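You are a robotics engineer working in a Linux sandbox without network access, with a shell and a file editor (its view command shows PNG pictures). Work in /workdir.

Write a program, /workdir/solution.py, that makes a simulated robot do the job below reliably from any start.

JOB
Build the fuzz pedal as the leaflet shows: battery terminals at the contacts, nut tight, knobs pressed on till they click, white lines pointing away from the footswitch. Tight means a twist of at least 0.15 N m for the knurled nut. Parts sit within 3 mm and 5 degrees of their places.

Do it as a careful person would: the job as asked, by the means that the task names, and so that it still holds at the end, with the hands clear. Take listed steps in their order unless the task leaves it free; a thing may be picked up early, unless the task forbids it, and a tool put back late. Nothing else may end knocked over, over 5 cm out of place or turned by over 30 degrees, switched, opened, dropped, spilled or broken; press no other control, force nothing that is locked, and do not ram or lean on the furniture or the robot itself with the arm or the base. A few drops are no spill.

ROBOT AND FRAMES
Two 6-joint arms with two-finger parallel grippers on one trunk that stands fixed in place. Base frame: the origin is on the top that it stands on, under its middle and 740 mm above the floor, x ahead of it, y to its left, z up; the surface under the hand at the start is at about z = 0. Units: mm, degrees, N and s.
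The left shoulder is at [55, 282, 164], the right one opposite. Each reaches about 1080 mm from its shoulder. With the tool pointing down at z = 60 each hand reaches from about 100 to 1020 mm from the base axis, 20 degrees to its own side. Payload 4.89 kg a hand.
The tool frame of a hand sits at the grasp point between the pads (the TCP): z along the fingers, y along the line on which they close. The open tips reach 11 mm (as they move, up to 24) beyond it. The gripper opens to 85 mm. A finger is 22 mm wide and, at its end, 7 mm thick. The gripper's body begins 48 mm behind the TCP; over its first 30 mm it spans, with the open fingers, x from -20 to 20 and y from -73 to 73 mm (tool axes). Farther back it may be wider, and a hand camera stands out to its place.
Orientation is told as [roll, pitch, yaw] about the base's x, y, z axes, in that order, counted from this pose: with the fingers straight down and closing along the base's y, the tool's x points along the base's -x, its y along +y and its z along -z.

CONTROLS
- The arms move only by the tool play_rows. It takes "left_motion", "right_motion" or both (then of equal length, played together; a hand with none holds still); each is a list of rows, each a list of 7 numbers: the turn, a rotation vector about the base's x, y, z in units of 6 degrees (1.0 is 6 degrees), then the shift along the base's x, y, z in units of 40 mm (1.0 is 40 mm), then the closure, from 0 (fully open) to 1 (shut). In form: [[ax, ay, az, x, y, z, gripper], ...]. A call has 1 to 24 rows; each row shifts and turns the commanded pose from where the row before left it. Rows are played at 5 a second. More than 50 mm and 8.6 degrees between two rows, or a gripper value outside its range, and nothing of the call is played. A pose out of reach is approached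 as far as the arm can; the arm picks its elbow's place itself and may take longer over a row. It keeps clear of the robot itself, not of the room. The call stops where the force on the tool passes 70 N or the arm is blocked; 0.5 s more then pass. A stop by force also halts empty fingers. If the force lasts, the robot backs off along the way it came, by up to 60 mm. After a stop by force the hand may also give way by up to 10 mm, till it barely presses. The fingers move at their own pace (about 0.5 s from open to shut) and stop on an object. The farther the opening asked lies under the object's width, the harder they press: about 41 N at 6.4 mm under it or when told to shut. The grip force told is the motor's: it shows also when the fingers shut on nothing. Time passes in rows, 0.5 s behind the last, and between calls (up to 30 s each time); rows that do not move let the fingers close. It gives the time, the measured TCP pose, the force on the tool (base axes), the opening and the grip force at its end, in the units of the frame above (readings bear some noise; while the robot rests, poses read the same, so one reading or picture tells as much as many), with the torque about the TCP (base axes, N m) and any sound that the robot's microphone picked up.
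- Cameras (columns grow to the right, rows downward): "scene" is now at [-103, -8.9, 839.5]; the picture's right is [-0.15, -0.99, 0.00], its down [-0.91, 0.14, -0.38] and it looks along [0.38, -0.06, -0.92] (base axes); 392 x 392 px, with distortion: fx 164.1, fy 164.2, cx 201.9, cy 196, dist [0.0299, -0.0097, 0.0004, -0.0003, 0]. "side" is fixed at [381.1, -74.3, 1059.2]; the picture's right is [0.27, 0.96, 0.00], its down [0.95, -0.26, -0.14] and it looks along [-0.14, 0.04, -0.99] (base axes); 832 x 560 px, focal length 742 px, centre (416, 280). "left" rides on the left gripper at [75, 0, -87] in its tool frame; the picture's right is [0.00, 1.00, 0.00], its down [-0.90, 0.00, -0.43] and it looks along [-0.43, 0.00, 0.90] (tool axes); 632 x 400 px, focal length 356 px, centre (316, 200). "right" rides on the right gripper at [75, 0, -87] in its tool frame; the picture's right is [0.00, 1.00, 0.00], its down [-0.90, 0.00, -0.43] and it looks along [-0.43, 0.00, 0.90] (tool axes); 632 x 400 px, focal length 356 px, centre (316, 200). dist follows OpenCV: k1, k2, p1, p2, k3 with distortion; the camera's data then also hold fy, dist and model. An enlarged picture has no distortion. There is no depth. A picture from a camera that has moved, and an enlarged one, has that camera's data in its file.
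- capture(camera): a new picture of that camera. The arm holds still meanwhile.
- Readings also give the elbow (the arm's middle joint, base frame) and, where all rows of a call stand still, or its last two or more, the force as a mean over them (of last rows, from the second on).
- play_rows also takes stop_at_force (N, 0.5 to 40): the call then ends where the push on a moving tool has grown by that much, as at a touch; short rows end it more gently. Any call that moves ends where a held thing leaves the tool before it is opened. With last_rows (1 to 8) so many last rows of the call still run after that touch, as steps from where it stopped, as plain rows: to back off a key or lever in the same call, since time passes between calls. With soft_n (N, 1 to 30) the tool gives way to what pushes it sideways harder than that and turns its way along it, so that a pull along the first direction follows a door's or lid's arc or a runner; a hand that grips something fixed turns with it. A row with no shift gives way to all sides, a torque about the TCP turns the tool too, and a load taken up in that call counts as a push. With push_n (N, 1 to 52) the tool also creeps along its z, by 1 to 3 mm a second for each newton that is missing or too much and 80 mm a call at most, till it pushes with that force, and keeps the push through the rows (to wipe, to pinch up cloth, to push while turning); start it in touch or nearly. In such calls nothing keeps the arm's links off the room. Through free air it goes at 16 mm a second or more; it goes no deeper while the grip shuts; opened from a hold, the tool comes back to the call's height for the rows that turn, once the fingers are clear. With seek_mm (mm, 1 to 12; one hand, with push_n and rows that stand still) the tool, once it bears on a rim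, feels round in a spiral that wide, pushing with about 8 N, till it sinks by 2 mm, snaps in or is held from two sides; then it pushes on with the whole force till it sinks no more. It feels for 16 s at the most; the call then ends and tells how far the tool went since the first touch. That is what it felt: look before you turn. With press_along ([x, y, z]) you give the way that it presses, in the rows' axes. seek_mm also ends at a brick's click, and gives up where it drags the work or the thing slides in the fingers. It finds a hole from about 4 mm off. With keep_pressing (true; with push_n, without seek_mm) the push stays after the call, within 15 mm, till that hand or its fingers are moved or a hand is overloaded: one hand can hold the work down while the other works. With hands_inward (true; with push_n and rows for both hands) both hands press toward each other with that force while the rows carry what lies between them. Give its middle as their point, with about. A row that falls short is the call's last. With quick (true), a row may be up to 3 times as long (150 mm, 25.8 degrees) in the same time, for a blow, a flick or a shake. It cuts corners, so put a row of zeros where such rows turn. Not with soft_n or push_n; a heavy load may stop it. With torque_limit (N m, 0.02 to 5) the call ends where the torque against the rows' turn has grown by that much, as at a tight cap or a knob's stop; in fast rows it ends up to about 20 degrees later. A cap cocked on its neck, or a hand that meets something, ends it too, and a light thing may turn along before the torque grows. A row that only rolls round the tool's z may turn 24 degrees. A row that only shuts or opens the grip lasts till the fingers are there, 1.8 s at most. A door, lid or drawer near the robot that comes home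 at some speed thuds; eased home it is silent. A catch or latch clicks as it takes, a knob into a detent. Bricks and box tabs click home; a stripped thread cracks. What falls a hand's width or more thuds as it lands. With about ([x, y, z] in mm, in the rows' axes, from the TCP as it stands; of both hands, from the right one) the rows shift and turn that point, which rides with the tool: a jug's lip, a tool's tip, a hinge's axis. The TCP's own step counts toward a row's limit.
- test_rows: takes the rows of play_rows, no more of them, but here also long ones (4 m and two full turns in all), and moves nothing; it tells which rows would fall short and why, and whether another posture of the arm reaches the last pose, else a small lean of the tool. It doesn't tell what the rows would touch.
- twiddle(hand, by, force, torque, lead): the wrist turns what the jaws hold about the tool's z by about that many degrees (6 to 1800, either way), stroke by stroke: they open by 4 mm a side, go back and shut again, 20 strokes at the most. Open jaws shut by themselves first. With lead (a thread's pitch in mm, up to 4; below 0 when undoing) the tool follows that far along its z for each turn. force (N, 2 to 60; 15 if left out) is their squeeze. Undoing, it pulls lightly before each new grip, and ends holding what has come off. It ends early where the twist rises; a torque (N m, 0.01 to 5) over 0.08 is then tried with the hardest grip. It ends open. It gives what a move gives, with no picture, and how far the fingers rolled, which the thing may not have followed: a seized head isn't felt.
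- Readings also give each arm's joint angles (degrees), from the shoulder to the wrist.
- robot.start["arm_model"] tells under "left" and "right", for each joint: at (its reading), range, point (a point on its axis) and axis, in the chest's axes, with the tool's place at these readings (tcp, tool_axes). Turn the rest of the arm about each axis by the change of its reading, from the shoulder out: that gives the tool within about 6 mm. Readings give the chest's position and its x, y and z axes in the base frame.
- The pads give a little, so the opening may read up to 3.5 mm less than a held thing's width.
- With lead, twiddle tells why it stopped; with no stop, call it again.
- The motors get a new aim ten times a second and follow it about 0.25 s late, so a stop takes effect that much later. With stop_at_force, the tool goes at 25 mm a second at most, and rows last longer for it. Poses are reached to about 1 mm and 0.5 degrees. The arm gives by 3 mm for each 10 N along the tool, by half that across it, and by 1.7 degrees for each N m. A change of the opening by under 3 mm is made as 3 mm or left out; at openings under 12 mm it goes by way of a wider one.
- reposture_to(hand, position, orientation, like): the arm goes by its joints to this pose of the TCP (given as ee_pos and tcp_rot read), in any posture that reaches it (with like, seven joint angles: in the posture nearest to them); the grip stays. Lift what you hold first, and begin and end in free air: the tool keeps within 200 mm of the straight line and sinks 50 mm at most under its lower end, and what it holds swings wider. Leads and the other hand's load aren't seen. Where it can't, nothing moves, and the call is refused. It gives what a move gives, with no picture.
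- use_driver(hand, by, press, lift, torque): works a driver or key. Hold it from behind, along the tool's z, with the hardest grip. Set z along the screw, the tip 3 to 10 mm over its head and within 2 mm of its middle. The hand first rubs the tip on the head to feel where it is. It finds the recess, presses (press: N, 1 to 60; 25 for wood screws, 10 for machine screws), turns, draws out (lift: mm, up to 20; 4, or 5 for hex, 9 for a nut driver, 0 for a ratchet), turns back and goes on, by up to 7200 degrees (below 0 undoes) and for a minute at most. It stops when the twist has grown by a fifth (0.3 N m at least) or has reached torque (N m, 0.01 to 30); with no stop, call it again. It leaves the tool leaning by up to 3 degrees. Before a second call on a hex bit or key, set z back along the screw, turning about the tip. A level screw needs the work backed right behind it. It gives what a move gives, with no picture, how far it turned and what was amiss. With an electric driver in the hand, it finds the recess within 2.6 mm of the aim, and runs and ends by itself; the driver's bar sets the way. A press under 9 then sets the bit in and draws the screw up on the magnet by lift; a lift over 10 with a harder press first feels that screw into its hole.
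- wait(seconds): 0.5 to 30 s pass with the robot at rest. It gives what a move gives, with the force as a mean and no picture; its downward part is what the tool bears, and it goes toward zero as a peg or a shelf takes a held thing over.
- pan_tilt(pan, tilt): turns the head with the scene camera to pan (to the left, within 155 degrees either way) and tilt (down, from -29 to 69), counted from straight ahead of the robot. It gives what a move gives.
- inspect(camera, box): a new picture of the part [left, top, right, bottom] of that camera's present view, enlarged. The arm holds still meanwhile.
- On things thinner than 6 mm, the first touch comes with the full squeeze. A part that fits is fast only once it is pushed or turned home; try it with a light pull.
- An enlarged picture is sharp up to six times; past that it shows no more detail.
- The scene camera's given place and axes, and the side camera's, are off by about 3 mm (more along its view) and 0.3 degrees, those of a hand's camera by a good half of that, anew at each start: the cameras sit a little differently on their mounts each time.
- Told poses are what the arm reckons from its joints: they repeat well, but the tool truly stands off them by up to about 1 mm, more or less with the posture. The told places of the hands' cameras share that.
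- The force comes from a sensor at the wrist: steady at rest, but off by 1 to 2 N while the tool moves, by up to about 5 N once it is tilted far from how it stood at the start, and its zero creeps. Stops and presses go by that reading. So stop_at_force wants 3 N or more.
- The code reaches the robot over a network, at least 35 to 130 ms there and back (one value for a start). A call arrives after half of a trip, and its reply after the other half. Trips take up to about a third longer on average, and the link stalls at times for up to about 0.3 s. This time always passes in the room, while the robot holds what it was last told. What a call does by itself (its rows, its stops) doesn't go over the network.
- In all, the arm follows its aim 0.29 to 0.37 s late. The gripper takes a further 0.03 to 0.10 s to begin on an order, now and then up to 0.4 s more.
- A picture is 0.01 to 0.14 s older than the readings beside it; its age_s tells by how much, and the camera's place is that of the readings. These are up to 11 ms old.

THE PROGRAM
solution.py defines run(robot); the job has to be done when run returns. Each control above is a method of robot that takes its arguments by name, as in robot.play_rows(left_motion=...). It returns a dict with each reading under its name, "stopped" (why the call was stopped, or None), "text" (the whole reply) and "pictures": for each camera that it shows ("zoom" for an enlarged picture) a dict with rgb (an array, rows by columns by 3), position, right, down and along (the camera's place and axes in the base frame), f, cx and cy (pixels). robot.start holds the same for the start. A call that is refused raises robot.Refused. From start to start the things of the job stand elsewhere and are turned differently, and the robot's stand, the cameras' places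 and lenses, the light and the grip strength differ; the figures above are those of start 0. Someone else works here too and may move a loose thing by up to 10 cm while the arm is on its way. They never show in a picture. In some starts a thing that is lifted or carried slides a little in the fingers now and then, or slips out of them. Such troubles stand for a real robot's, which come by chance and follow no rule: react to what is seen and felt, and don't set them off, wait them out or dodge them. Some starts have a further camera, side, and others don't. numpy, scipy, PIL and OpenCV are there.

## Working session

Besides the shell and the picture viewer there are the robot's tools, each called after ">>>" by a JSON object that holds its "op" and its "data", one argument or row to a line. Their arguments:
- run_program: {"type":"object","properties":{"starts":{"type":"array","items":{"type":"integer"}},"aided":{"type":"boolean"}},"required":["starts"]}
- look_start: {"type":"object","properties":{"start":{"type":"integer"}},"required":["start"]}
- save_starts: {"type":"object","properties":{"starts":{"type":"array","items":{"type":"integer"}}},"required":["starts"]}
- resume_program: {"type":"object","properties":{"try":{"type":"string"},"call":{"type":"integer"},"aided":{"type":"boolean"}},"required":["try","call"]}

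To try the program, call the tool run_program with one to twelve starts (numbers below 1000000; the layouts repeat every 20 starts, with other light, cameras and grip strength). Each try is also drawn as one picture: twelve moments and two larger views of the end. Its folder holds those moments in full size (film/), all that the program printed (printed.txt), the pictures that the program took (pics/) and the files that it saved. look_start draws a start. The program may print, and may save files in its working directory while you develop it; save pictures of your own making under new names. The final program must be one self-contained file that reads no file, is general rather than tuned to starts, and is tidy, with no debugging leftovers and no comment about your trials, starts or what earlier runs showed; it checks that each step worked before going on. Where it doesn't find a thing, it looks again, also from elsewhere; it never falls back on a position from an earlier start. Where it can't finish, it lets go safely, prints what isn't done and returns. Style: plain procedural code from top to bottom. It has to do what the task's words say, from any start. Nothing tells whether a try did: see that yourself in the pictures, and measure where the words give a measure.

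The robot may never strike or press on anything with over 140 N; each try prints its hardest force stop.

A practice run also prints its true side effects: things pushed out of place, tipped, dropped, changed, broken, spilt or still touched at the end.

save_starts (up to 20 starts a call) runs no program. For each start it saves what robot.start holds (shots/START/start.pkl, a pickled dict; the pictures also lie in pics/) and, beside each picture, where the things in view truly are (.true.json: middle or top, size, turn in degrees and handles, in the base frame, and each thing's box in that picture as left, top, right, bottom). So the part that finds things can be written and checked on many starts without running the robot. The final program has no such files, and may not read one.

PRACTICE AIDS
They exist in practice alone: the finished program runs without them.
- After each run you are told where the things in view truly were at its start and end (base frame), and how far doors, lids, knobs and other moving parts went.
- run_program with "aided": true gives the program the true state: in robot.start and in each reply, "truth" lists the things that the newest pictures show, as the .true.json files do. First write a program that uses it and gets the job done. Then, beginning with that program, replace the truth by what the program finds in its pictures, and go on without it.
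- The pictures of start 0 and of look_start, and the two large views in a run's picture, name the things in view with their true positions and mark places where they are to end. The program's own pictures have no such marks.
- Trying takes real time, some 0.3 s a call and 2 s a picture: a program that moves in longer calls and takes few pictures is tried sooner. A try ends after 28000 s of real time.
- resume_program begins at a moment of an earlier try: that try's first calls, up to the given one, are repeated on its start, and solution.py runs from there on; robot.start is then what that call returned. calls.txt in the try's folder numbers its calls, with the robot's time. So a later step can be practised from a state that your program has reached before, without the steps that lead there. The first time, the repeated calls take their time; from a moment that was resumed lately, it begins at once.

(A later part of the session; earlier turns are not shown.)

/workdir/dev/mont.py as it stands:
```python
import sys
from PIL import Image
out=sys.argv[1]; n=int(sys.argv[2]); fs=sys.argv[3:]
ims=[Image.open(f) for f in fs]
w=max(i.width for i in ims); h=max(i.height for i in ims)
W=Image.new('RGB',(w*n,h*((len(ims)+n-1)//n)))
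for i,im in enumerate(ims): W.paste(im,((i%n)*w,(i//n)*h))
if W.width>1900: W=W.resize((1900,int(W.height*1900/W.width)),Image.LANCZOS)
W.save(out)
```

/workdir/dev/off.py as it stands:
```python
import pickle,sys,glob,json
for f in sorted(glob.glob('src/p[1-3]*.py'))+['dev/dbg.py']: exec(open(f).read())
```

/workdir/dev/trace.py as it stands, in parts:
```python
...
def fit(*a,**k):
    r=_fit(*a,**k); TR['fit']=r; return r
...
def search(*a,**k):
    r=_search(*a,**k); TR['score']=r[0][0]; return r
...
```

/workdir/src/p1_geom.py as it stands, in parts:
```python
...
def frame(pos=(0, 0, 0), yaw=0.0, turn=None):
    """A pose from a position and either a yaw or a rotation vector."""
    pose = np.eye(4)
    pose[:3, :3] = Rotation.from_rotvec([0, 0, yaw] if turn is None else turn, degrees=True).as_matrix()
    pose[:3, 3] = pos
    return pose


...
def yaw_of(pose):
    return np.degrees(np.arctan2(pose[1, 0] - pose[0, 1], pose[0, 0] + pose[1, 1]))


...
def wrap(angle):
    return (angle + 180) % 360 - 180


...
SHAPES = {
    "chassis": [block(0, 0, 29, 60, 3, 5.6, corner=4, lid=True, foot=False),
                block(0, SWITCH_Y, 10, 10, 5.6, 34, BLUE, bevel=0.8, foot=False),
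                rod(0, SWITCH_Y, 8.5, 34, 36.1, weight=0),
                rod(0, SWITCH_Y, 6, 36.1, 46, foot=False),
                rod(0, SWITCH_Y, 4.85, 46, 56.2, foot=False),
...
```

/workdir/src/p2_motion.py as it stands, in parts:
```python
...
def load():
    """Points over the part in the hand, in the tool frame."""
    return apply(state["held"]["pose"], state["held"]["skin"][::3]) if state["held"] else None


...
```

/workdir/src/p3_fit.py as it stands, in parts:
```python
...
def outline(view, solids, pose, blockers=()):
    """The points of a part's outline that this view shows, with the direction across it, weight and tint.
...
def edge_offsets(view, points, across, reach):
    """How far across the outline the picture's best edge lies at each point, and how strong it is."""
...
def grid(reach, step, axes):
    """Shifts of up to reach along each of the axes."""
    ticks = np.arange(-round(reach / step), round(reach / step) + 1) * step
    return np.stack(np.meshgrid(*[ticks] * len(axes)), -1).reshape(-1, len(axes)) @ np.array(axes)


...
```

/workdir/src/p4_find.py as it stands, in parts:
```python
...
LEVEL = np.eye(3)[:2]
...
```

```bash
cd /workdir && cut -c1-170 runs/023_start0/trace.txt | awk 'NR<=175' | grep -v whole | sed -E 's/ STOP.*(touch|grown).*/ STOP/' | head -150
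```

```text
3 . r 1 (526.5 -305.3 345.1|0.0 t0.1) F [0.3, -0.1, -0.9] Tz 0.0 w 85.2 0.1  
10 > survey left t=11
14  lie board 0.72 (383.5 73.5 0.9|-55.6 t0.2) v002 err [-0.4 -0.5  0.5] 0.4 tt0
15  lie battery 0.17 (421.1 170.6 0.0|82.5 t0.0) v003 err [192.8 -15.3  -0.2] -25.5 tt0
16  lie battery 0.33 (250.1 -97.2 0.0|-99.6 t0.0) v004 err [  24.3 -283.4   -0.2] 152.4 tt0
17  lie nut 0.93 (403.2 169.8 -0.0|-0.0 t0.0) v005 err [-0.8 -1.2 -0.5] -60.0 tt0
18  lie knob 0.90 (318.0 -128.8 -0.0|-86.3 t0.0) v006 err [ 1.  -1.8  0.2] -3.3 tt0
22  lie shell 0.94 (137.7 33.7 -0.4|-28.6 t0.3) v008 err [ 0.6 -0.3  0.1] 0.4 tt0
23  lie chassis 0.17 (242.1 434.9 -0.0|89.6 t0.1) v009 err [-35.  471.9  -0. ] 100.6 tt0
24  lie battery 0.79 (228.5 186.2 -0.1|108.0 t0.0) v010 err [ 0.3 -0.1 -0.4] 0.0 tt0
25  lie knob 0.33 (254.2 115.0 0.0|-91.2 t0.0) v011 err [-62.8 242.    0.3] -8.2 tt0
26  lie knob 0.28 (200.1 351.0 -0.0|34.3 t0.0) v012 err [-116.9  478.     0.2] 117.3 tt0
27  lie knob 0.24 (253.1 85.4 -0.0|80.9 t0.0) v013 err [-63.9 212.4   0.2] 163.9 tt0
31  lie chassis 0.76 (275.8 -38.0 -0.8|-10.9 t0.1) v015 err [-1.2 -1.  -0.8] 0.1 tt0
32  lie knob 0.91 (209.3 -211.3 -0.0|68.7 t0.0) v016 err [-0.7 -1.3  0.2] 1.7 tt0
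36  lie knob 0.88 (107.7 -238.3 -0.0|44.2 t0.0) v018 err [-0.2 -0.3  0.2] 1.2 tt0
42 > install battery (0.0 19.0 5.6|0.0 t0.0) t=26
42  > pick_up left battery (0.0 1.8 27.5|-90.0 t0.0) 26.5 46.5 t=26
46   exam battery share 0.99 score 0.91 (228.0 186.0 -0.3|108.3 t0.0) moved 0.6 0.3  v021 err [-0.2 -0.4 -0.6] 0.3 tt0
48   . l 3 stop=6 (226.1 185.4 57.2|18.4 t0.1) F [0.2, -0.3, -0.1] Tz 0.03 w 46.4 0.0  
49   . l 11 stop=6 (226.9 185.1 27.6|18.4 t0.1) F [-0.1, -0.5, 0.0] Tz 0.02 w 46.4 0.1  
50   exam battery share 0.89 score 0.69 (228.6 186.4 -0.7|108.0 t0.1) moved 0.8 0.3  v022 err [ 0.4  0.  -0.9] 0.0 tt0
52   exam battery share 0.95 score 0.79 (228.9 185.6 -0.9|108.8 t0.2) moved 0.9 0.7  v023 err [ 0.8  0.2 -1.1] 0.8 tt0
53  > put_on left (0.0 19.0 5.6|0.0 t0.0) t=40
56   exam chassis share 0.86 score 0.82 (275.8 -36.9 -0.9|-10.8 t0.1) moved 1.1 0.0  v024 err [-1.2  0.1 -0.9] 0.2 tt0
57   exam battery share 0.98 score 0.73 (309.3 -72.5 106.1|-11.2 t1.0) moved 0.5 0.7  v025 err [-0.3 -0.2 -1.1] -0.2 tt1
60   exam battery share 0.98 score 0.52 (280.0 -17.7 25.2|-11.1 t0.4) moved 0.4 0.4  v026 err [-0.7 -0.5 -0. ] -0.1 tt0
62   . l 12 stop=4 (280.6 -15.7 33.8|-101.2 t0.1) F [-0.1, -0.6, 0.8] Tz 0.03 w 26.4 40.7 STOP stopped in row 12 (left hand): the force on the tool changed 
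63   . l 6 push=10 (280.7 -16.0 33.6|-101.2 t0.1) F [0.6, 0.8, 10.4] Tz 0.04 w 26.4 41.1  
66  > seen_seated left battery (0.0 19.0 5.6|0.0 t0.0) t=55
70   exam chassis share 0.79 score 0.82 (275.4 -36.5 -0.8|-10.5 t0.0) moved 0.5 0.4  v027 err [-0.6  0.5 -0.8] 0.5 tt0
71   exam battery share 0.98 score 0.90 (278.4 -17.7 5.3|-10.9 t1.4) moved 0.7 1.5  v028 err [-1.2  0.7 -1. ] 0.1 tt0
71  < seen_seated = (-0.5 -0.0 0.5|-0.4 t1.5)
71 > install board (0.0 21.0 24.6|0.0 t0.0) t=58
71  > pick_up left board (0.0 17.0 35.5|90.0 t0.0) 36 56 t=58
75   exam board share 0.95 score 0.63 (383.8 73.4 0.2|-55.7 t0.6) moved 0.8 0.6  v029 err [-0.1 -0.5 -0.2] 0.3 tt0
77   . l 4 stop=6 (398.7 83.8 65.0|34.4 t0.6) F [0.1, -0.3, -0.2] Tz 0.0 w 56.0 0.0  
78   . l 10 stop=6 (398.8 83.9 34.9|34.4 t0.6) F [0.0, -0.6, 0.2] Tz 0.0 w 56.0 0.2  
79   exam board share 0.94 score 0.66 (384.0 73.7 -0.3|-55.6 t0.5) moved 0.6 0.2  v030 err [ 0.1 -0.1 -0.7] 0.4 tt0
81   exam board share 0.97 score 0.71 (384.1 73.5 -0.4|-55.6 t0.7) moved 0.3 0.2  v031 err [ 0.2 -0.4 -0.8] 0.4 tt0
82  > put_on left (0.0 21.0 24.6|0.0 t0.0) t=72
85   exam chassis share 0.74 score 0.64 (276.3 -37.2 -0.9|-10.6 t0.1) moved 1.2 0.2  v032 err [ 0.3 -0.3 -0.9] 0.4 tt0
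86   exam board share 0.94 score 0.72 (355.0 -43.4 98.5|-10.9 t0.5) moved 0.6 0.3  v033 err [ 0.   0.4 -0.9] 0.1 tt1
89   exam board share 0.93 score 0.73 (280.1 -16.1 39.8|-10.4 t0.4) moved 0.3 0.2  v034 err [ 0.1 -0.2 -0.6] 0.6 tt1
91   . l 10 stop=4 (283.6 0.9 60.3|79.1 t0.4) F [0.1, -0.1, -0.3] Tz 0.03 w 36.0 40.5 STOP stopped in row 9 (left hand): the force on the tool changed  
92   . l 6 push=10 (283.7 0.8 60.1|79.1 t0.3) F [-1.8, 2.4, 10.6] Tz 0.03 w 36.0 41.0  
95  > seen_seated left board (0.0 21.0 24.6|0.0 t0.0) t=86
99   exam chassis share 0.90 score 0.70 (276.6 -36.8 -0.9|-10.8 t0.1) moved 0.6 0.1  v035 err [ 0.6  0.2 -0.9] 0.2 tt0
100   exam board share 0.94 score 0.67 (280.4 -16.4 24.3|-10.8 t0.7) moved 0.7 0.8  v036 err [ 0.4  0.8 -1.1] 0.2 tt0
100  < seen_seated = (-0.1 -0.2 0.6|-0.1 t0.8)
100 > install shell (0.0 0.0 5.6|0.0 t0.0) t=89
100  > pick_up left shell (0.0 20.0 31.0|-90.0 t0.0) 58 78 t=89
105   exam shell share 0.92 score 0.94 (136.7 34.6 -0.8|-28.6 t0.3) moved 1.4 0.1  v037 err [-0.3  0.6 -0.3] 0.4 tt0
107   . l 3 stop=6 (146.0 51.5 60.2|-118.4 t0.1) F [0.0, -0.3, -0.2] Tz 0.02 w 78.4 0.1  
108   . l 10 stop=6 (146.2 51.3 30.7|-118.4 t0.1) F [0.2, -0.3, 0.1] Tz 0.0 w 78.4 0.0  
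109   exam shell share 0.95 score 0.91 (136.9 34.1 -1.1|-28.6 t0.2) moved 0.7 0.1  v038 err [-0.1  0.  -0.6] 0.4 tt0
111   exam shell share 0.94 score 0.95 (136.5 34.1 -1.1|-28.5 t0.2) moved 0.4 0.1  v039 err [-0.5  0.1 -0.6] 0.5 tt0
112  > put_on left (0.0 0.0 5.6|0.0 t0.0) t=106
115   exam chassis share 0.89 score 0.73 (275.8 -36.9 -0.7|-10.7 t0.2) moved 0.9 0.2  v040 err [-0.2  0.  -0.7] 0.3 tt0
116   exam shell share 0.98 score 0.95 (268.3 -81.3 102.7|-10.8 t0.4) moved 0.3 0.5  v041 err [ 0.3 -0.2 -0.8] 0.2 tt0
119   exam shell share 0.94 score 0.91 (276.4 -37.4 68.1|-10.9 t0.8) moved 0.3 0.5  v042 err [ 0.2 -0.3 -1.4] 0.1 tt0
121   . l 24 stop=4 (278.9 -17.9 57.7|-101.0 t0.1) F [0.1, -0.7, -1.2] Tz 0.01 w 58.0 40.2  
122   . l 17 stop=4 (279.2 -17.9 36.8|-101.0 t0.0) F [-0.1, -0.6, 0.0] Tz 0.01 w 58.0 40.3 STOP stopped in row 16 (left hand): the force on the tool changed 
123   . l 6 push=10 (279.5 -18.1 36.7|-101.0 t0.1) F [-0.4, 0.0, 6.0] Tz -0.08 w 58.0 40.4  
126  > seen_seated left shell (0.0 0.0 5.6|0.0 t0.0) t=127
130   exam chassis share 0.88 score 0.85 (275.3 -37.0 -0.6|-10.9 t0.3) moved 0.5 0.3  v043 err [-0.5 -0.1 -0.6] 0.1 tt0
131   exam shell share 0.95 score 0.92 (275.3 -37.0 5.1|-10.9 t0.1) moved 0.1 0.3  v044 err [-0.7 -0.  -0.4] 0.1 tt0
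131  < seen_seated = (-0.0 0.0 0.1|0.0 t0.3)
131 > install nut (0.0 -38.0 38.6|0.0 t0.0) t=130
131  > pick_up left nut (0.0 0.0 25.2|0.0 t0.0) 23.5 43.5 t=130
135   exam nut share 0.96 score 0.93 (403.4 170.1 -0.1|-0.0 t0.0) moved 0.4 0.0  v045 err [-0.6 -0.9 -0.6] -60.0 tt0
137   . l 3 stop=6 (403.6 170.2 55.4|0.0 t0.2) F [-0.1, -0.2, 0.0] Tz 0.01 w 43.9 0.0  
138   . l 11 stop=6 (403.1 170.3 25.4|0.0 t0.2) F [0.1, -0.3, -0.3] Tz 0.03 w 43.9 0.0  
139   exam nut share 0.96 score 0.93 (403.8 170.2 -0.2|-0.0 t0.0) moved 0.4 0.0  v046 err [-0.2 -0.8 -0.7] -60.0 tt0
141   exam nut share 0.96 score 0.90 (404.1 170.0 -0.3|-0.0 t0.1) moved 0.3 0.0  v047 err [ 0.1 -0.  -0.8] -60.0 tt1
142  > put_on left (0.0 -38.0 38.6|0.0 t0.0) t=143
145   exam chassis share 0.89 score 0.78 (275.5 -37.4 -0.6|-10.7 t0.3) moved 0.4 0.2  v048 err [-0.4 -0.4 -0.6] 0.3 tt0
146   exam nut share 0.93 score 0.81 (278.1 -37.7 106.5|-10.7 t4.8) moved 4.0 5.2  v049 err [ 1.7 -0.7 -3.1] -59.7 tt1
149   exam nut share 0.90 score 0.91 (268.9 -75.0 67.5|-10.7 t0.9) moved 1.1 0.4  v050 err [ 2. -1. -5.] -59.7 tt6
151   . l 19 stop=4 (267.6 -74.0 83.6|-10.8 t4.8) F [1.2, -0.3, -0.1] Tz 0.01 w 24.1 40.5 STOP stopped in row 8 (left hand): the force on the tool changed  
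155   exam chassis share 0.87 score 0.77 (275.6 -37.8 -0.6|-10.9 t0.2) moved 0.4 0.1  v051 err [-0.3 -0.7 -0.6] 0.1 tt0
156   exam nut share 0.89 score 0.72 (302.2 -43.3 105.6|-10.7 t1.2) moved 0.3 1.6  v052 err [ 2.1 -0.3 -4.9] -59.7 tt5
159   exam nut share 0.90 score 0.89 (269.7 -75.4 67.0|-10.7 t2.4) moved 1.8 2.7  v053 err [ 3.5 -0.4 -5.5] -59.7 tt5
161   . l 19 stop=4 (267.9 -74.9 84.3|-10.8 t7.3) F [-0.1, -0.6, 0.5] Tz 0.02 w 24.1 40.7 STOP stopped in row 9 (left hand): the force on the tool changed  
165   exam chassis share 0.86 score 0.74 (275.4 -37.6 -0.7|-10.8 t0.1) moved 0.2 0.1  v054 err [-0.5 -0.6 -0.7] 0.2 tt0
166   exam nut share 0.91 score 0.74 (300.0 -43.3 105.7|-11.0 t2.4) moved 2.4 2.2  v055 err [ 2.2 -0.3 -3.8] -60.0 tt8
169   exam nut share 0.90 score 0.90 (269.5 -75.1 67.4|-11.0 t0.5) moved 0.7 0.4  v056 err [ 2.5 -0.1 -5.1] -60.0 tt5
171   . l 19 stop=4 (268.6 -74.7 82.3|-11.1 t5.2) F [0.2, -0.2, -0.7] Tz 0.0 w 24.1 40.8 STOP stopped in row 9 (left hand): the force on the tool changed  
175   exam chassis share 0.86 score 0.78 (275.8 -37.7 -0.5|-11.0 t0.1) moved 0.4 0.2  v057 err [-0.1 -0.7 -0.5] -0.0 tt0
176   exam nut share 0.88 score 0.73 (301.3 -42.8 105.2|-10.5 t0.9) moved 0.6 1.1  v058 err [ 2.2 -0.8 -4.3] -60.5 tt5
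179   exam nut share 0.65 score 0.88 (271.6 -76.2 63.1|-11.0 t7.5) moved 6.7 7.3  v059 err [ 6.  -1.1 -9.5] -60.0 tt5
181   . l 19 stop=4 (266.4 -74.0 85.1|-11.1 t12.1) F [0.8, -0.1, 0.7] Tz 0.04 w 24.1 40.8 STOP stopped in row 10 (left hand): the force on the tool changed 
185   exam chassis share 0.83 score 0.75 (275.4 -37.7 -0.5|-11.0 t0.1) moved 0.4 0.1  v060 err [-0.5 -0.8 -0.5] -0.0 tt0
186   exam nut share 0.90 score 0.78 (297.7 -42.6 104.8|-11.0 t6.4) moved 5.8 6.0  v061 err [ 2.2 -0.7 -4.7] -61.0 tt13
189   exam nut share 0.92 score 0.90 (269.1 -75.3 67.5|-11.0 t0.9) moved 0.7 0.6  v062 err [ 3.2 -1.3 -5. ] -60.0 tt7
191   . l 19 stop=4 (267.3 -73.7 84.2|-11.1 t6.5) F [0.4, -0.6, 0.3] Tz 0.03 w 24.1 41.0 STOP stopped in row 7 (left hand): the force on the tool changed  
195   exam chassis share 0.85 score 0.80 (275.4 -37.6 -0.4|-11.0 t0.0) moved 0.2 0.1  v063 err [-0.6 -0.6 -0.4] 0.0 tt0
196   exam nut share 0.86 score 0.75 (301.2 -43.3 104.5|-10.9 t0.8) moved 0.5 1.1  v064 err [ 2.2 -0.3 -5. ] -59.9 tt7
199   exam nut share 0.90 score 0.91 (268.1 -75.7 67.1|-11.0 t0.6) moved 0.7 0.7  v065 err [ 3.1 -0.8 -5.4] -60.0 tt6
201   . l 19 stop=4 (266.7 -75.5 84.0|-11.1 t6.0) F [0.6, -0.4, 0.6] Tz 0.0 w 24.1 40.4 STOP stopped in row 7 (left hand): the force on the tool changed  
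202  < put_on = False
202  > put_aside left t=188
202   > put_down left (390.0 -60.0 0.0|-11.0 t0.0) t=188
205    . l 12 stop=4 (389.2 -59.9 27.4|-10.7 t6.5) F [0.6, -0.4, -0.3] Tz 0.03 w 24.1 41.0  
207  > pick_up left nut (0.0 0.0 25.2|-60.0 t0.0) 23.5 43.5 t=196
211   exam nut share 0.98 score 0.93 (386.6 -60.2 -2.3|-10.6 t0.2) moved 3.6 0.0  v066 err [-0.4 -0.2 -2.8] -59.6 tt0
213   . l 4 stop=6 (386.7 -60.3 52.4|-70.7 t0.5) F [0.0, -0.2, -0.1] Tz 0.01 w 43.6 0.3  
214   . l 10 stop=6 (386.9 -60.6 22.5|-70.7 t0.0) F [0.1, -0.6, 0.0] Tz 0.02 w 43.6 0.0  
215   exam nut share 0.79 score 0.93 (387.1 -61.0 -2.2|-10.6 t0.2) moved 1.0 0.0  v067 err [ 0.1 -1.  -2.7] -59.6 tt0
217   exam nut share 0.91 score 0.91 (386.8 -60.5 -2.2|-10.6 t0.2) moved 0.6 0.0  v068 err [-0.2 -1.5 -2.7] -59.6 tt0
218  > put_on left (0.0 -38.0 38.6|0.0 t0.0) t=209
221   exam chassis share 0.79 score 0.90 (275.0 -37.2 -0.5|-11.0 t0.1) moved 0.6 0.1  v069 err [-1.  -0.2 -0.5] 0.0 tt0
222   exam nut share 0.84 score 0.54 (283.4 -63.1 107.2|-11.1 t5.2) moved 2.1 5.2  v070 err [ 0.3 -2.7 -3.3] -60.1 tt0
225   exam nut share 0.82 score 0.85 (268.2 -74.7 67.2|-11.1 t2.0) moved 1.3 2.1  v071 err [ 1.1 -2.6 -4.3] -60.1 tt6
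227   . l 19 stop=4 (268.2 -75.3 82.7|-71.2 t7.5) F [0.3, -1.3, 0.7] Tz 0.03 w 24.1 39.1 STOP stopped in row 8 (left hand): the force on the tool changed  
231   exam chassis share 0.75 score 0.91 (275.4 -37.4 -0.5|-11.0 t0.1) moved 0.4 0.0  v072 err [-0.6 -0.4 -0.5] 0.0 tt0
232   exam nut share 0.80 score 0.54 (282.6 -60.2 105.6|-11.1 t1.2) moved 0.8 1.3  v073 err [ 0.5 -3.2 -4.9] -60.1 tt8
235   exam nut share 0.90 score 0.85 (268.2 -74.2 68.3|-10.7 t1.8) moved 1.0 1.9  v074 err [ 0.3 -2.3 -4.2] -59.7 tt8
237   . l 19 stop=4 (268.2 -75.0 83.0|-70.7 t7.4) F [0.2, -0.9, 0.8] Tz 0.02 w 24.1 38.8 STOP stopped in row 8 (left hand): the force on the tool changed  
241   exam chassis share 0.71 score 0.90 (275.5 -37.3 -0.6|-11.0 t0.1) moved 0.2 0.0  v075 err [-0.4 -0.3 -0.6] 0.0 tt0
242   exam nut share 0.79 score 0.57 (283.3 -60.3 105.9|-11.1 t0.9) moved 0.8 1.3  v076 err [ 1.3 -3.2 -5.6] -60.1 tt8
245   exam nut share 0.90 score 0.84 (268.8 -74.4 69.0|-11.1 t1.8) moved 0.9 1.9  v077 err [ 0.9 -2.5 -4.5] -60.1 tt7
247   . l 19 stop=4 (270.1 -76.0 73.4|-71.2 t7.4) F [0.4, -1.4, 0.9] Tz 0.03 w 24.1 38.4 STOP stopped in row 14 (left hand): the force on the tool changed 
249  > seen_seated left nut (0.0 -38.0 43.9|0.0 t0.0) t=232
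253   exam chassis share 0.86 score 0.92 (275.3 -37.1 -0.9|-10.9 t0.4) moved 0.4 0.3  v078 err [-0.5 -0.  -0.9] 0.1 tt0
254   exam nut share 0.91 score 0.89 (268.5 -72.8 45.3|-10.9 t0.1) moved 2.6 0.3  v079 err [-0.5  1.2  0.8] -58.9 tt0
254  < seen_seated = (-0.1 1.5 2.2|0.0 t0.3)
254  > tighten left nut (0.0 -38.0 38.6|0.0 t0.0) t=234
258   exam chassis share 0.64 score 0.56 (275.9 -36.8 -0.7|-11.0 t0.4) moved 0.7 0.2  v080 err [ 0.1  0.2 -0.7] -0.0 tt0
261   . l 5 stop=4 (269.0 -74.0 80.1|97.4 t0.1) F [0.3, -0.6, -0.3] Tz 0.04 w 17.9 0.1  
263   . l 24 push=23 torq=0.1 (269.2 -74.4 76.8|177.6 t0.2) F [-3.4, 7.7, 23.1] Tz 0.04 w 15.2 4.7  
264   . l 1 (269.2 -74.1 77.7|177.6 t0.2) F [-0.2, -0.4, -0.5] Tz 0.01 w 17.9 0.0 STOP stopped in row 1 (left hand): the held thing left the tool;  
268   . l 24 push=23 torq=0.1 (269.0 -75.2 75.6|177.1 t0.1) F [-4.6, 2.3, 22.3] Tz 0.04 w 18.5 2.0  
273   . l 24 push=23 torq=0.1 (268.9 -75.3 74.9|177.6 t0.1) F [-4.7, 2.7, 22.8] Tz 0.03 w 18.5 2.0  
280   exam chassis share 0.69 score 0.56 (276.6 -37.5 -0.6|-11.0 t0.4) moved 1.0 0.1  v081 err [-0.2  0.4 -0.6] 0.0 tt0
283   . l 6 stop=4 (270.2 -74.6 78.5|97.0 t0.2) F [-0.1, -0.4, -0.1] Tz 0.02 w 17.9 0.0  
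285   . l 24 push=23 torq=0.1 (269.1 -75.9 74.2|177.4 t0.3) F [-5.2, -0.5, 21.5] Tz 0.04 w 18.5 2.2  
290   . l 24 push=23 torq=0.1 (270.2 -75.3 73.5|177.6 t0.1) F [-4.6, 3.0, 22.4] Tz 0.03 w 17.9 2.0  
295   . l 24 push=23 torq=0.1 (269.9 -75.4 72.8|177.1 t0.2) F [-4.3, 1.9, 22.4] Tz 0.04 w 17.9 1.4  
302   exam chassis share 0.68 score 0.53 (277.2 -38.6 -0.7|-10.7 t0.3) moved 1.2 0.3  v082 err [ 0.4 -0.6 -0.7] 0.3 tt0
305   . l 6 stop=4 (270.3 -76.3 75.4|97.2 t0.1) F [0.3, -0.6, -0.1] Tz 0.01 w 17.6 0.0  
307   . l 24 push=23 torq=0.1 (270.3 -76.6 71.9|177.4 t0.3) F [-6.8, 5.3, 23.5] Tz 0.04 w 18.5 3.0  
312   . l 24 push=23 torq=0.1 (271.2 -76.7 71.5|-121.3 t0.1) F [0.3, -1.8, 1.3] Tz 0.02 w 17.6 0.1 STOP stopped in row 22 (left hand): the torque grew by the amount 
319   exam chassis share 0.68 score 0.54 (277.8 -38.9 -0.7|-10.5 t0.3) moved 0.6 0.2  v083 err [-0.1  0.  -0.7] -0.5 tt0
322   . l 7 stop=4 (270.7 -77.3 74.7|97.5 t0.2) F [0.0, -0.5, 0.0] Tz 0.01 w 17.6 0.1  
324   . l 24 push=32 (270.2 -80.7 71.3|67.8 t0.4) F [-8.8, -6.1, 31.2] Tz 0.28 w 18.5 3.2  
330   exam chassis share 0.69 score 0.49 (278.0 -38.7 -0.7|-10.4 t0.3) moved 0.2 0.1  v084 err [ 0.1  0.2 -0.7] -0.4 tt0
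333   . l 7 stop=4 (270.9 -76.8 74.0|97.0 t0.4) F [0.2, -0.6, 0.1] Tz 0.05 w 17.6 0.1  
335   . l 24 push=40 (271.0 -81.9 71.2|67.9 t1.0) F [-9.6, -9.1, 39.9] Tz 0.35 w 18.9 4.4  
339   . l 24 push=48 (270.8 -80.7 71.6|68.0 t0.4) F [-9.2, -2.2, 48.8] Tz 0.45 w 15.6 5.5  
```

```bash
cd /workdir && cut -c1-150 runs/023_start0/trace.txt | awk 'NR>150' | grep -v -E 'whole|lie |exam chassis|stop=6' | sed -E 's/ STOP.*/ STOP/' | head -64
```

```text
322   . l 7 stop=4 (270.7 -77.3 74.7|97.5 t0.2) F [0.0, -0.5, 0.0] Tz 0.01 w 17.6 0.1  
324   . l 24 push=32 (270.2 -80.7 71.3|67.8 t0.4) F [-8.8, -6.1, 31.2] Tz 0.28 w 18.5 3.2  
333   . l 7 stop=4 (270.9 -76.8 74.0|97.0 t0.4) F [0.2, -0.6, 0.1] Tz 0.05 w 17.6 0.1  
335   . l 24 push=40 (271.0 -81.9 71.2|67.9 t1.0) F [-9.6, -9.1, 39.9] Tz 0.35 w 18.9 4.4  
339   . l 24 push=48 (270.8 -80.7 71.6|68.0 t0.4) F [-9.2, -2.2, 48.8] Tz 0.45 w 15.6 5.5  
340   . l 1 (271.5 -76.7 71.6|67.1 t0.0) F [0.4, -0.6, -0.2] Tz 0.0 w 17.9 0.1 STOP
343   . l 24 push=48 (271.2 -80.8 71.5|68.4 t0.6) F [-10.0, -4.0, 48.2] Tz 0.44 w 15.2 5.5  
344   . l 1 (271.8 -76.9 71.8|67.5 t0.2) F [0.1, -0.4, 0.0] Tz 0.02 w 16.8 0.0 STOP
346  < tighten = True
346  > seen_seated left nut (0.0 -38.0 38.6|0.0 t0.0) t=435
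351   exam nut share 0.96 score 0.81 (272.2 -76.5 39.1|-10.6 t0.5) moved 1.2 0.4  v086 err [ 0.3 -0.6  0.6] -40.6 tt0
351  < seen_seated = (0.1 0.1 1.2|0.0 t0.4)
351 > install knob (0.0 8.0 41.3|0.0 t0.0) t=438
351  > pick_up left knob (0.0 0.0 30.2|0.0 t0.0) 17 37 t=438
355   exam knob share 0.88 score 0.89 (316.8 -127.3 -0.1|-84.6 t0.0) moved 2.0 1.7  v087 err [-0.2 -0.3  0.2] -1.6 tt0
359   exam knob share 0.90 score 0.89 (316.8 -127.4 -0.2|-83.7 t0.0) moved 0.1 0.9  v088 err [-0.2 -0.4  0.1] -0.7 tt0
361   exam knob share 0.97 score 0.91 (316.2 -127.4 -0.2|-85.2 t0.0) moved 0.7 1.5  v089 err [-0.8 -0.4  0. ] -3.2 tt0
362  > put_on left (0.0 8.0 41.3|0.0 t0.0) t=454
366   exam knob share 0.80 score 0.90 (282.6 -39.9 98.9|-9.1 t3.5) moved 7.1 3.5  v091 err [ 4.1 -0.9 -5.9] -1.1 tt0
369   exam knob share 0.76 score 0.91 (278.9 -31.1 63.5|-8.4 t5.9) moved 1.3 5.8  v092 err [ 3.8 -1.2 -6.3] 0.6 tt3
371   . l 15 stop=4 (272.4 -30.1 83.3|-13.3 t8.5) F [0.0, -0.5, 0.7] Tz 0.03 w 16.8 40.9 STOP
376   exam knob share 0.83 score 0.91 (286.6 -41.4 98.5|-10.1 t0.1) moved 1.3 0.8  v094 err [ 5.5 -1.4 -6.2] 0.9 tt8
379   exam knob share 0.67 score 0.83 (283.7 -32.6 61.9|-9.8 t5.4) moved 4.2 5.9  v095 err [ 7.9 -1.4 -8.8] 2.2 tt7
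381   . l 15 stop=4 (272.2 -29.9 84.0|-14.7 t1.6) F [0.3, -1.0, 0.6] Tz 0.01 w 16.8 40.5 STOP
386   exam knob share 0.99 score 0.91 (281.0 -40.7 102.9|-12.1 t1.0) moved 9.4 1.6  v097 err [ 1.1 -0.8 -1.8] -0.1 tt1
389   exam knob share 0.70 score 0.92 (285.9 -32.9 58.1|-9.8 t3.4) moved 7.1 3.1  v098 err [ 5.4 -1.9 -7.6] 1.2 tt2
391   . l 15 stop=4 (273.2 -29.6 83.8|-14.0 t5.4) F [0.4, -0.7, 0.5] Tz 0.03 w 16.8 40.8 STOP
396   exam knob share 0.66 score 0.91 (284.9 -41.4 98.4|-10.4 t4.1) moved 1.2 3.3  v100 err [ 5.5 -1.4 -7.3] 1.6 tt5
399   exam knob share 0.65 score 0.83 (282.7 -32.1 62.2|-9.3 t5.5) moved 4.2 6.3  v101 err [ 8.  -1.9 -8.6] 2.7 tt8
401   . l 15 stop=4 (271.3 -28.7 84.0|-15.4 t2.3) F [0.0, -0.4, 0.6] Tz 0.02 w 16.8 40.7 STOP
406   exam knob share 1.00 score 0.91 (281.0 -40.8 101.7|-14.7 t0.7) moved 8.6 4.1  v103 err [ 1.9 -0.8 -3.1] -1.7 tt2
409   exam knob share 0.80 score 0.91 (281.8 -30.0 59.9|-9.2 t7.0) moved 3.6 6.7  v104 err [ 3.8 -1.1 -6.9] -0.2 tt1
411   . l 14 stop=4 (272.5 -29.2 83.5|-12.8 t7.6) F [0.3, -0.3, 0.6] Tz 0.03 w 16.8 41.0 STOP
416   exam knob share 0.63 score 0.90 (288.5 -41.8 97.0|-10.4 t0.4) moved 3.0 0.8  v106 err [ 6.4 -1.8 -7.8] 0.6 tt7
419   exam knob share 0.67 score 0.91 (280.2 -32.5 63.7|-10.7 t4.3) moved 0.8 3.7  v107 err [ 6.9 -1.6 -9.1] 0.3 tt6
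421   . l 15 stop=4 (269.0 -30.0 82.8|-13.1 t10.3) F [-0.1, -0.3, 0.7] Tz 0.03 w 16.8 40.4 STOP
422  < put_on = False
422  > put_aside left t=500
422   > put_down left (390.0 -90.0 0.0|-10.7 t0.0) t=500
425    . l 12 stop=4 (378.4 -86.6 35.2|-13.2 t11.0) F [-0.3, -0.3, 0.1] Tz 0.03 w 16.8 41.3  
427  > pick_up left knob (0.0 0.0 30.2|0.0 t0.0) 17 37 t=507
431   exam knob share 0.98 score 0.89 (384.5 -88.1 -2.6|-14.6 t0.1) moved 5.7 3.8  v108 err [ 0.5 -0.1 -2.3] -2.6 tt0
435   exam knob share 0.96 score 0.90 (385.1 -88.4 -2.5|-16.6 t0.1) moved 0.7 2.0  v109 err [ 1.1 -0.4 -2.2] -4.6 tt0
437   exam knob share 0.97 score 0.90 (385.0 -88.4 -2.4|-15.7 t0.1) moved 0.2 0.9  v110 err [ 1.  -0.4 -2.2] -4.7 tt0
438  > put_on left (0.0 8.0 41.3|0.0 t0.0) t=519
442   exam knob share 0.90 score 0.92 (280.0 -40.4 102.7|-10.0 t1.7) moved 2.5 1.3  v112 err [ 2.3 -0.3 -4. ] -3.0 tt1
445   exam knob share 1.00 score 0.92 (279.9 -30.9 62.8|-9.0 t3.7) moved 0.6 3.5  v113 err [ 3.4 -0.9 -5. ] -2.0 tt0
447   . l 15 stop=4 (276.9 -30.2 81.3|-11.9 t3.7) F [-0.5, -0.3, 0.6] Tz 0.03 w 16.8 41.1 STOP
452   exam knob share 0.79 score 0.92 (282.3 -40.4 100.8|-9.6 t4.0) moved 2.1 3.4  v115 err [ 3.9 -1.4 -6. ] -0.6 tt3
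455   exam knob share 0.97 score 0.92 (279.1 -31.6 64.6|-9.4 t1.2) moved 2.1 1.9  v116 err [ 3.  -0.5 -4.2] 0.6 tt7
457   . l 14 stop=4 (276.1 -31.1 81.3|-13.9 t5.2) F [0.0, -0.7, 0.7] Tz 0.04 w 16.8 41.1 STOP
462   exam knob share 1.00 score 0.92 (281.3 -40.8 104.7|-10.2 t0.9) moved 2.1 1.5  v118 err [ 2.2 -0.8 -3. ] 0.8 tt5
465   exam knob share 1.00 score 0.91 (281.4 -31.4 63.8|-11.1 t0.3) moved 0.3 0.9  v119 err [ 1.4 -0.4 -2.9] -0.1 tt4
467   . l 14 stop=4 (279.6 -31.4 70.8|-14.5 t3.7) F [0.2, -0.7, 1.3] Tz 0.04 w 16.8 41.2 STOP
469  > seen_seated left knob (0.0 8.0 42.1|0.0 t0.0) t=543
474   exam knob share 1.00 score 0.90 (281.5 -32.1 37.8|-12.5 t1.6) moved 3.5 2.2  v121 err [ 1.7 -1.1 -5. ] -2.5 tt0
474  < seen_seated = (1.2 -0.2 -3.2|-1.9 t1.1)
474  > pick_up left knob (0.0 0.0 30.2|15.0 t0.0) 17 37 t=545
478   exam knob share 0.99 score 0.89 (281.2 -31.7 37.8|-12.4 t1.6) moved 0.4 0.1  v122 err [ 1.5 -0.7 -5. ] -2.4 tt0
482   exam knob share 0.85 score 0.90 (282.9 -31.4 38.0|-12.9 t1.6) moved 1.7 0.5  v123 err [ 3.1 -0.4 -4.8] -2.9 tt0
484   exam knob share 0.90 score 0.89 (282.8 -31.6 38.1|-12.0 t1.7) moved 0.3 0.8  v124 err [ 3.   0.4 -4.7] -2.0 tt0
485  > put_on left (0.0 8.0 41.3|0.0 t0.0) t=557
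489   exam knob share 0.75 score 0.86 (306.9 -37.7 99.7|-11.3 t9.2) moved 6.0 8.6  v126 err [  6.2   0.4 -10.2] -2.3 tt1
492   exam knob share 0.76 score 0.82 (281.2 -32.0 63.0|-11.8 t1.1) moved 0.5 1.2  v127 err [ 8.3  0.  -9.7] -3.8 tt10
```

```bash
cd /workdir/runs/023_start0 && python3 ../../dev/mont.py ../../pics/b.png 3 v087.jpg v089.jpg v091.jpg v047.jpg v049.jpg v121.jpg
```

```text
(no output)
```

View /workdir/pics/b.png

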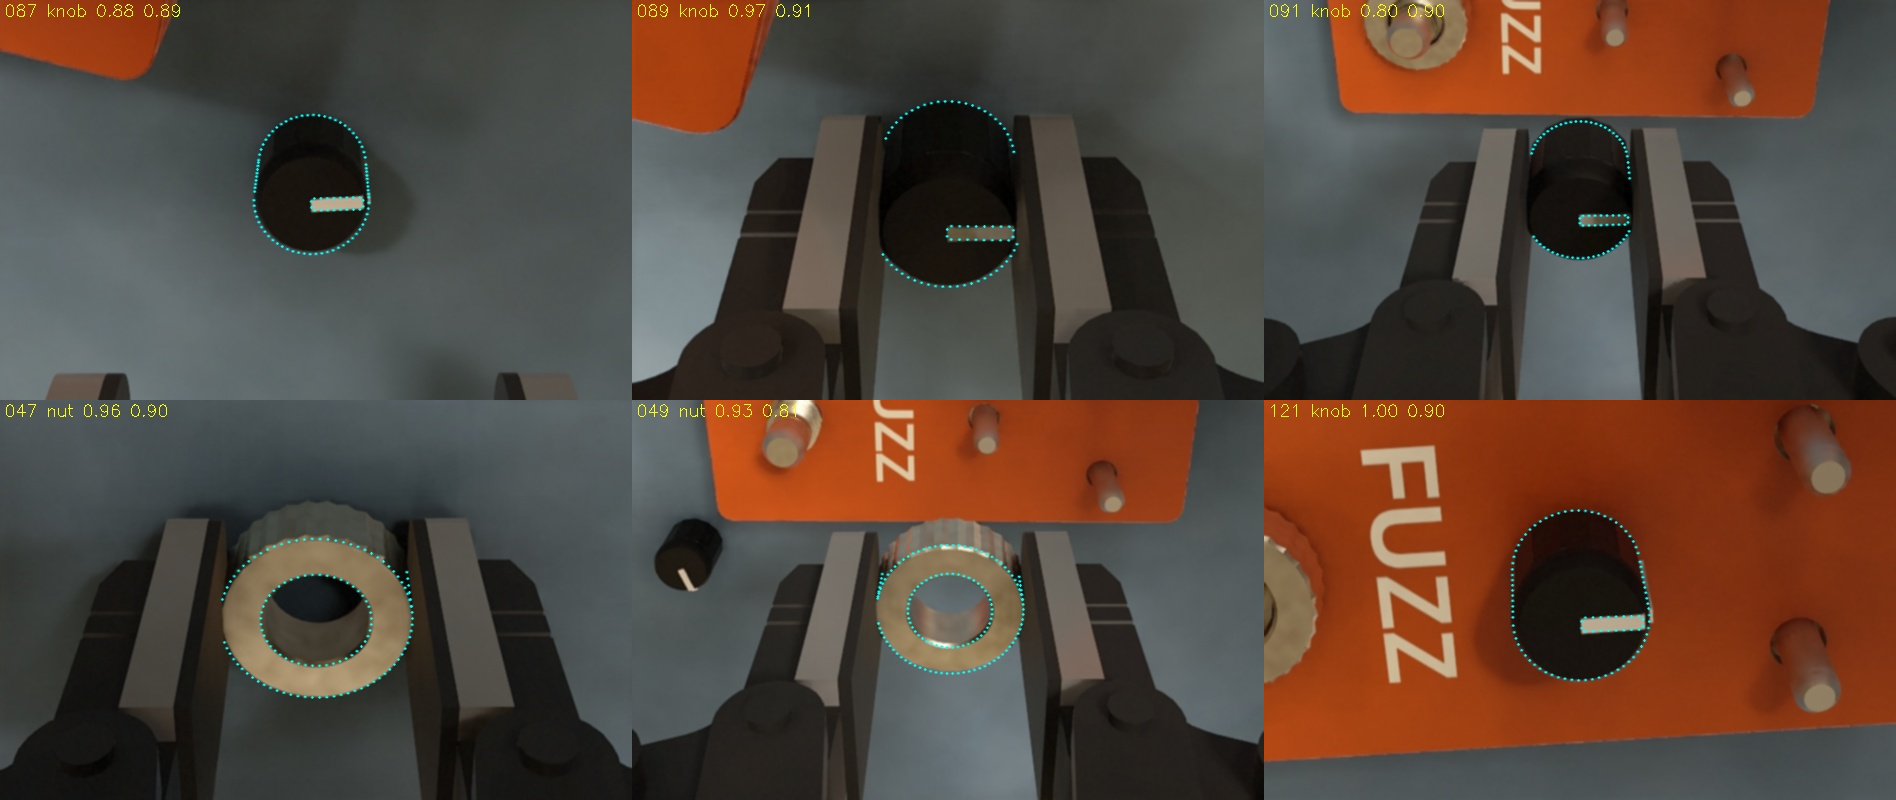

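```bash
cd /workdir
cat > dev/replay.py <<'E'
exec(open('dev/data.py').read())
import re
def rv(run,n):
    z=np.load('runs/%s/v%03d.npz'%(run,n)); view,extra=pickle.loads(z['meta'].tobytes()); view['tone']=z['tone'].astype(np.float32)/15.8; view['rgb']=np.clip(view['tone']**2-4,0,255)
    return view,extra
def exams(run,name=''):
    for l in open('runs/%s/trace.txt'%run):
        m=re.search(r'(exam|lie) (\w+) .*?\((\S+) (\S+) (\S+)\|(\S+) t(\S+)\).* v(\d+)( err \[(.*)\] (\S+) tt(\S+))?',l)
        if m and name in m[2]:
            p=np.array([float(m[i]) for i in (3,4,5,6,7)])
            t=None if not m[9] else np.r_[p[:3]-np.array(m[10].split(),float),p[3]-float(m[11]),float(m[12])]
            yield int(m[8]),m[1],p,t
E
cat > /tmp/k.py <<'E'
exec(open('dev/replay.py').read())
K=SHAPES['knob']; run='023_start0'
for n,kind,p,t in exams(run,'knob'):
    if t is None or t[4]>0 or norm(t[:2]-p[:2])>12 or t[2]>1: continue
    v,e=rv(run,n); v['own']=v['own'][:1]
    P=frame((*p[:2],-0.4),t[3]); P=search([v],K,[P],grid(4,.5,LEVEL),1)[0][1]
    A,s=fit([v],K,P,(5,5,.01,.01,.01,8),(),(2,1.4,1,.7,.7,.7))
    B,s2=fit([v],K[:1],A,(5,5,.01,.01,.01,.01),(),(1,.7,.7,.7))
    C,s3=fit([v],K[1:],A,(1,1,.01,.01,.01,8),(),(.7,.5,.4,.3))
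    ray=(v['camera'][:3,3]-A[:3,3]); d=ray[:2]/norm(ray[:2]); dc=(C-B)[:2,3]
    pts,ac,w,_=outline(v,K[:1],B); off,st=edge_offsets(v,pts,ac,.7); sd=ac[:,:2]@d
    print(n,'yaw err both %.1f line %.1f'%(wrap(yaw_of(A)-t[3]),wrap(yaw_of(C)-t[3])),'line-body: toward cam %.2f (tan %.2f) along line %.2f'%(dc@d,norm(ray[:2])/ray[2],dc@A[:2,1]),'line.ray %.1f'%(A[:2,1]@d),'offs near %.2f far %.2f side %.2f'%tuple(np.median(off[m]) if m.any() else 9 for m in (sd>.5,sd<-.5,abs(sd)<.2)),'%.2f'%s3)
E
python3 /tmp/k.py
```

```text
6 yaw err both -3.1 line -1.3 line-body: toward cam -0.32 (tan 0.75) along line 0.04 line.ray -0.1 offs near -0.10 far -0.10 side -0.11 1.00
16 yaw err both 1.7 line 0.1 line-body: toward cam -0.29 (tan 0.41) along line -0.00 line.ray 0.1 offs near -0.15 far -0.16 side -0.18 1.00
18 yaw err both 1.2 line 0.2 line-body: toward cam -0.20 (tan 0.27) along line 0.03 line.ray -0.2 offs near -0.15 far -0.11 side -0.16 1.00
87 yaw err both -1.0 line 0.3 line-body: toward cam -0.25 (tan 0.39) along line 0.01 line.ray 0.1 offs near -0.12 far -0.34 side -0.21 1.00
88 yaw err both -1.9 line -0.1 line-body: toward cam -0.35 (tan 0.63) along line 0.04 line.ray -0.0 offs near -0.11 far -0.14 side -0.16 1.00
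89 yaw err both -3.4 line -0.9 line-body: toward cam -0.41 (tan 0.64) along line 0.17 line.ray -0.0 offs near -0.12 far -0.11 side -0.55 1.00
108 yaw err both -0.8 line 0.4 line-body: toward cam -0.24 (tan 0.37) along line 0.04 line.ray -0.0 offs near -0.12 far -0.41 side -0.22 1.00
109 yaw err both -2.5 line -0.9 line-body: toward cam -0.29 (tan 0.63) along line 0.01 line.ray 0.0 offs near -0.12 far -0.15 side -0.19 1.00
110 yaw err both -2.7 line -1.5 line-body: toward cam -0.28 (tan 0.63) along line -0.00 line.ray 0.0 offs near -0.15 far -0.17 side 9.00 1.00
132 yaw err both 2.2 line 0.7 line-body: toward cam -0.31 (tan 0.57) along line 0.15 line.ray -0.7 offs near -0.13 far -0.18 side -0.16 0.95
133 yaw err both 0.4 line 0.0 line-body: toward cam -0.11 (tan 0.27) along line 0.09 line.ray -0.9 offs near -0.10 far -0.11 side -0.12 1.00
136 yaw err both 0.2 line 0.0 line-body: toward cam -0.05 (tan 0.09) along line -0.02 line.ray 0.4 offs near -0.20 far -0.11 side -0.05 1.00
140 yaw err both -1.0 line -0.1 line-body: toward cam -0.21 (tan 0.39) along line 0.07 line.ray -0.1 offs near -0.12 far -0.43 side -0.11 1.00
141 yaw err both -2.3 line -0.8 line-body: toward cam -0.28 (tan 0.63) along line 0.04 line.ray -0.0 offs near -0.13 far -0.17 side -0.30 1.00
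142 yaw err both -3.0 line -2.0 line-body: toward cam -0.21 (tan 0.63) along line 0.04 line.ray -0.0 offs near -0.14 far -0.11 side -0.59 1.00
158 yaw err both 0.5 line 0.1 line-body: toward cam -0.12 (tan 0.27) along line 0.10 line.ray -0.9 offs near -0.09 far -0.09 side -0.09 1.00
162 yaw err both -0.0 line -0.1 line-body: toward cam -0.03 (tan 0.09) along line -0.03 line.ray 0.4 offs near -0.23 far -0.15 side -0.06 1.00
169 yaw err both 0.8 line 0.0 line-body: toward cam -0.18 (tan 0.39) along line -0.06 line.ray 0.7 offs near -0.15 far -0.35 side -0.15 1.00
170 yaw err both 2.4 line 0.7 line-body: toward cam -0.26 (tan 0.63) along line -0.05 line.ray 0.7 offs near -0.13 far -0.13 side -0.05 1.00
171 yaw err both 1.2 line 0.3 line-body: toward cam -0.38 (tan 0.63) along line -0.33 line.ray 0.7 offs near -0.12 far -0.08 side -0.12 1.00
180 yaw err both 0.5 line 0.0 line-body: toward cam -0.12 (tan 0.27) along line 0.09 line.ray -0.9 offs near -0.10 far -0.11 side -0.13 1.00
192 yaw err both 0.5 line 0.1 line-body: toward cam -0.10 (tan 0.27) along line 0.08 line.ray -0.9 offs near -0.10 far -0.11 side -0.09 1.00
206 yaw err both 0.4 line -0.1 line-body: toward cam -0.10 (tan 0.27) along line 0.07 line.ray -0.9 offs near -0.11 far -0.11 side -0.08 1.00
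220 yaw err both 0.5 line 0.0 line-body: toward cam -0.13 (tan 0.27) along line 0.11 line.ray -0.9 offs near -0.12 far -0.11 side -0.08 1.00
234 yaw err both 0.4 line 0.0 line-body: toward cam -0.11 (tan 0.27) along line 0.09 line.ray -0.9 offs near -0.10 far -0.11 side -0.08 1.00
248 yaw err both 0.5 line 0.0 line-body: toward cam -0.12 (tan 0.27) along line 0.10 line.ray -0.9 offs near -0.10 far -0.10 side -0.13 1.00
```

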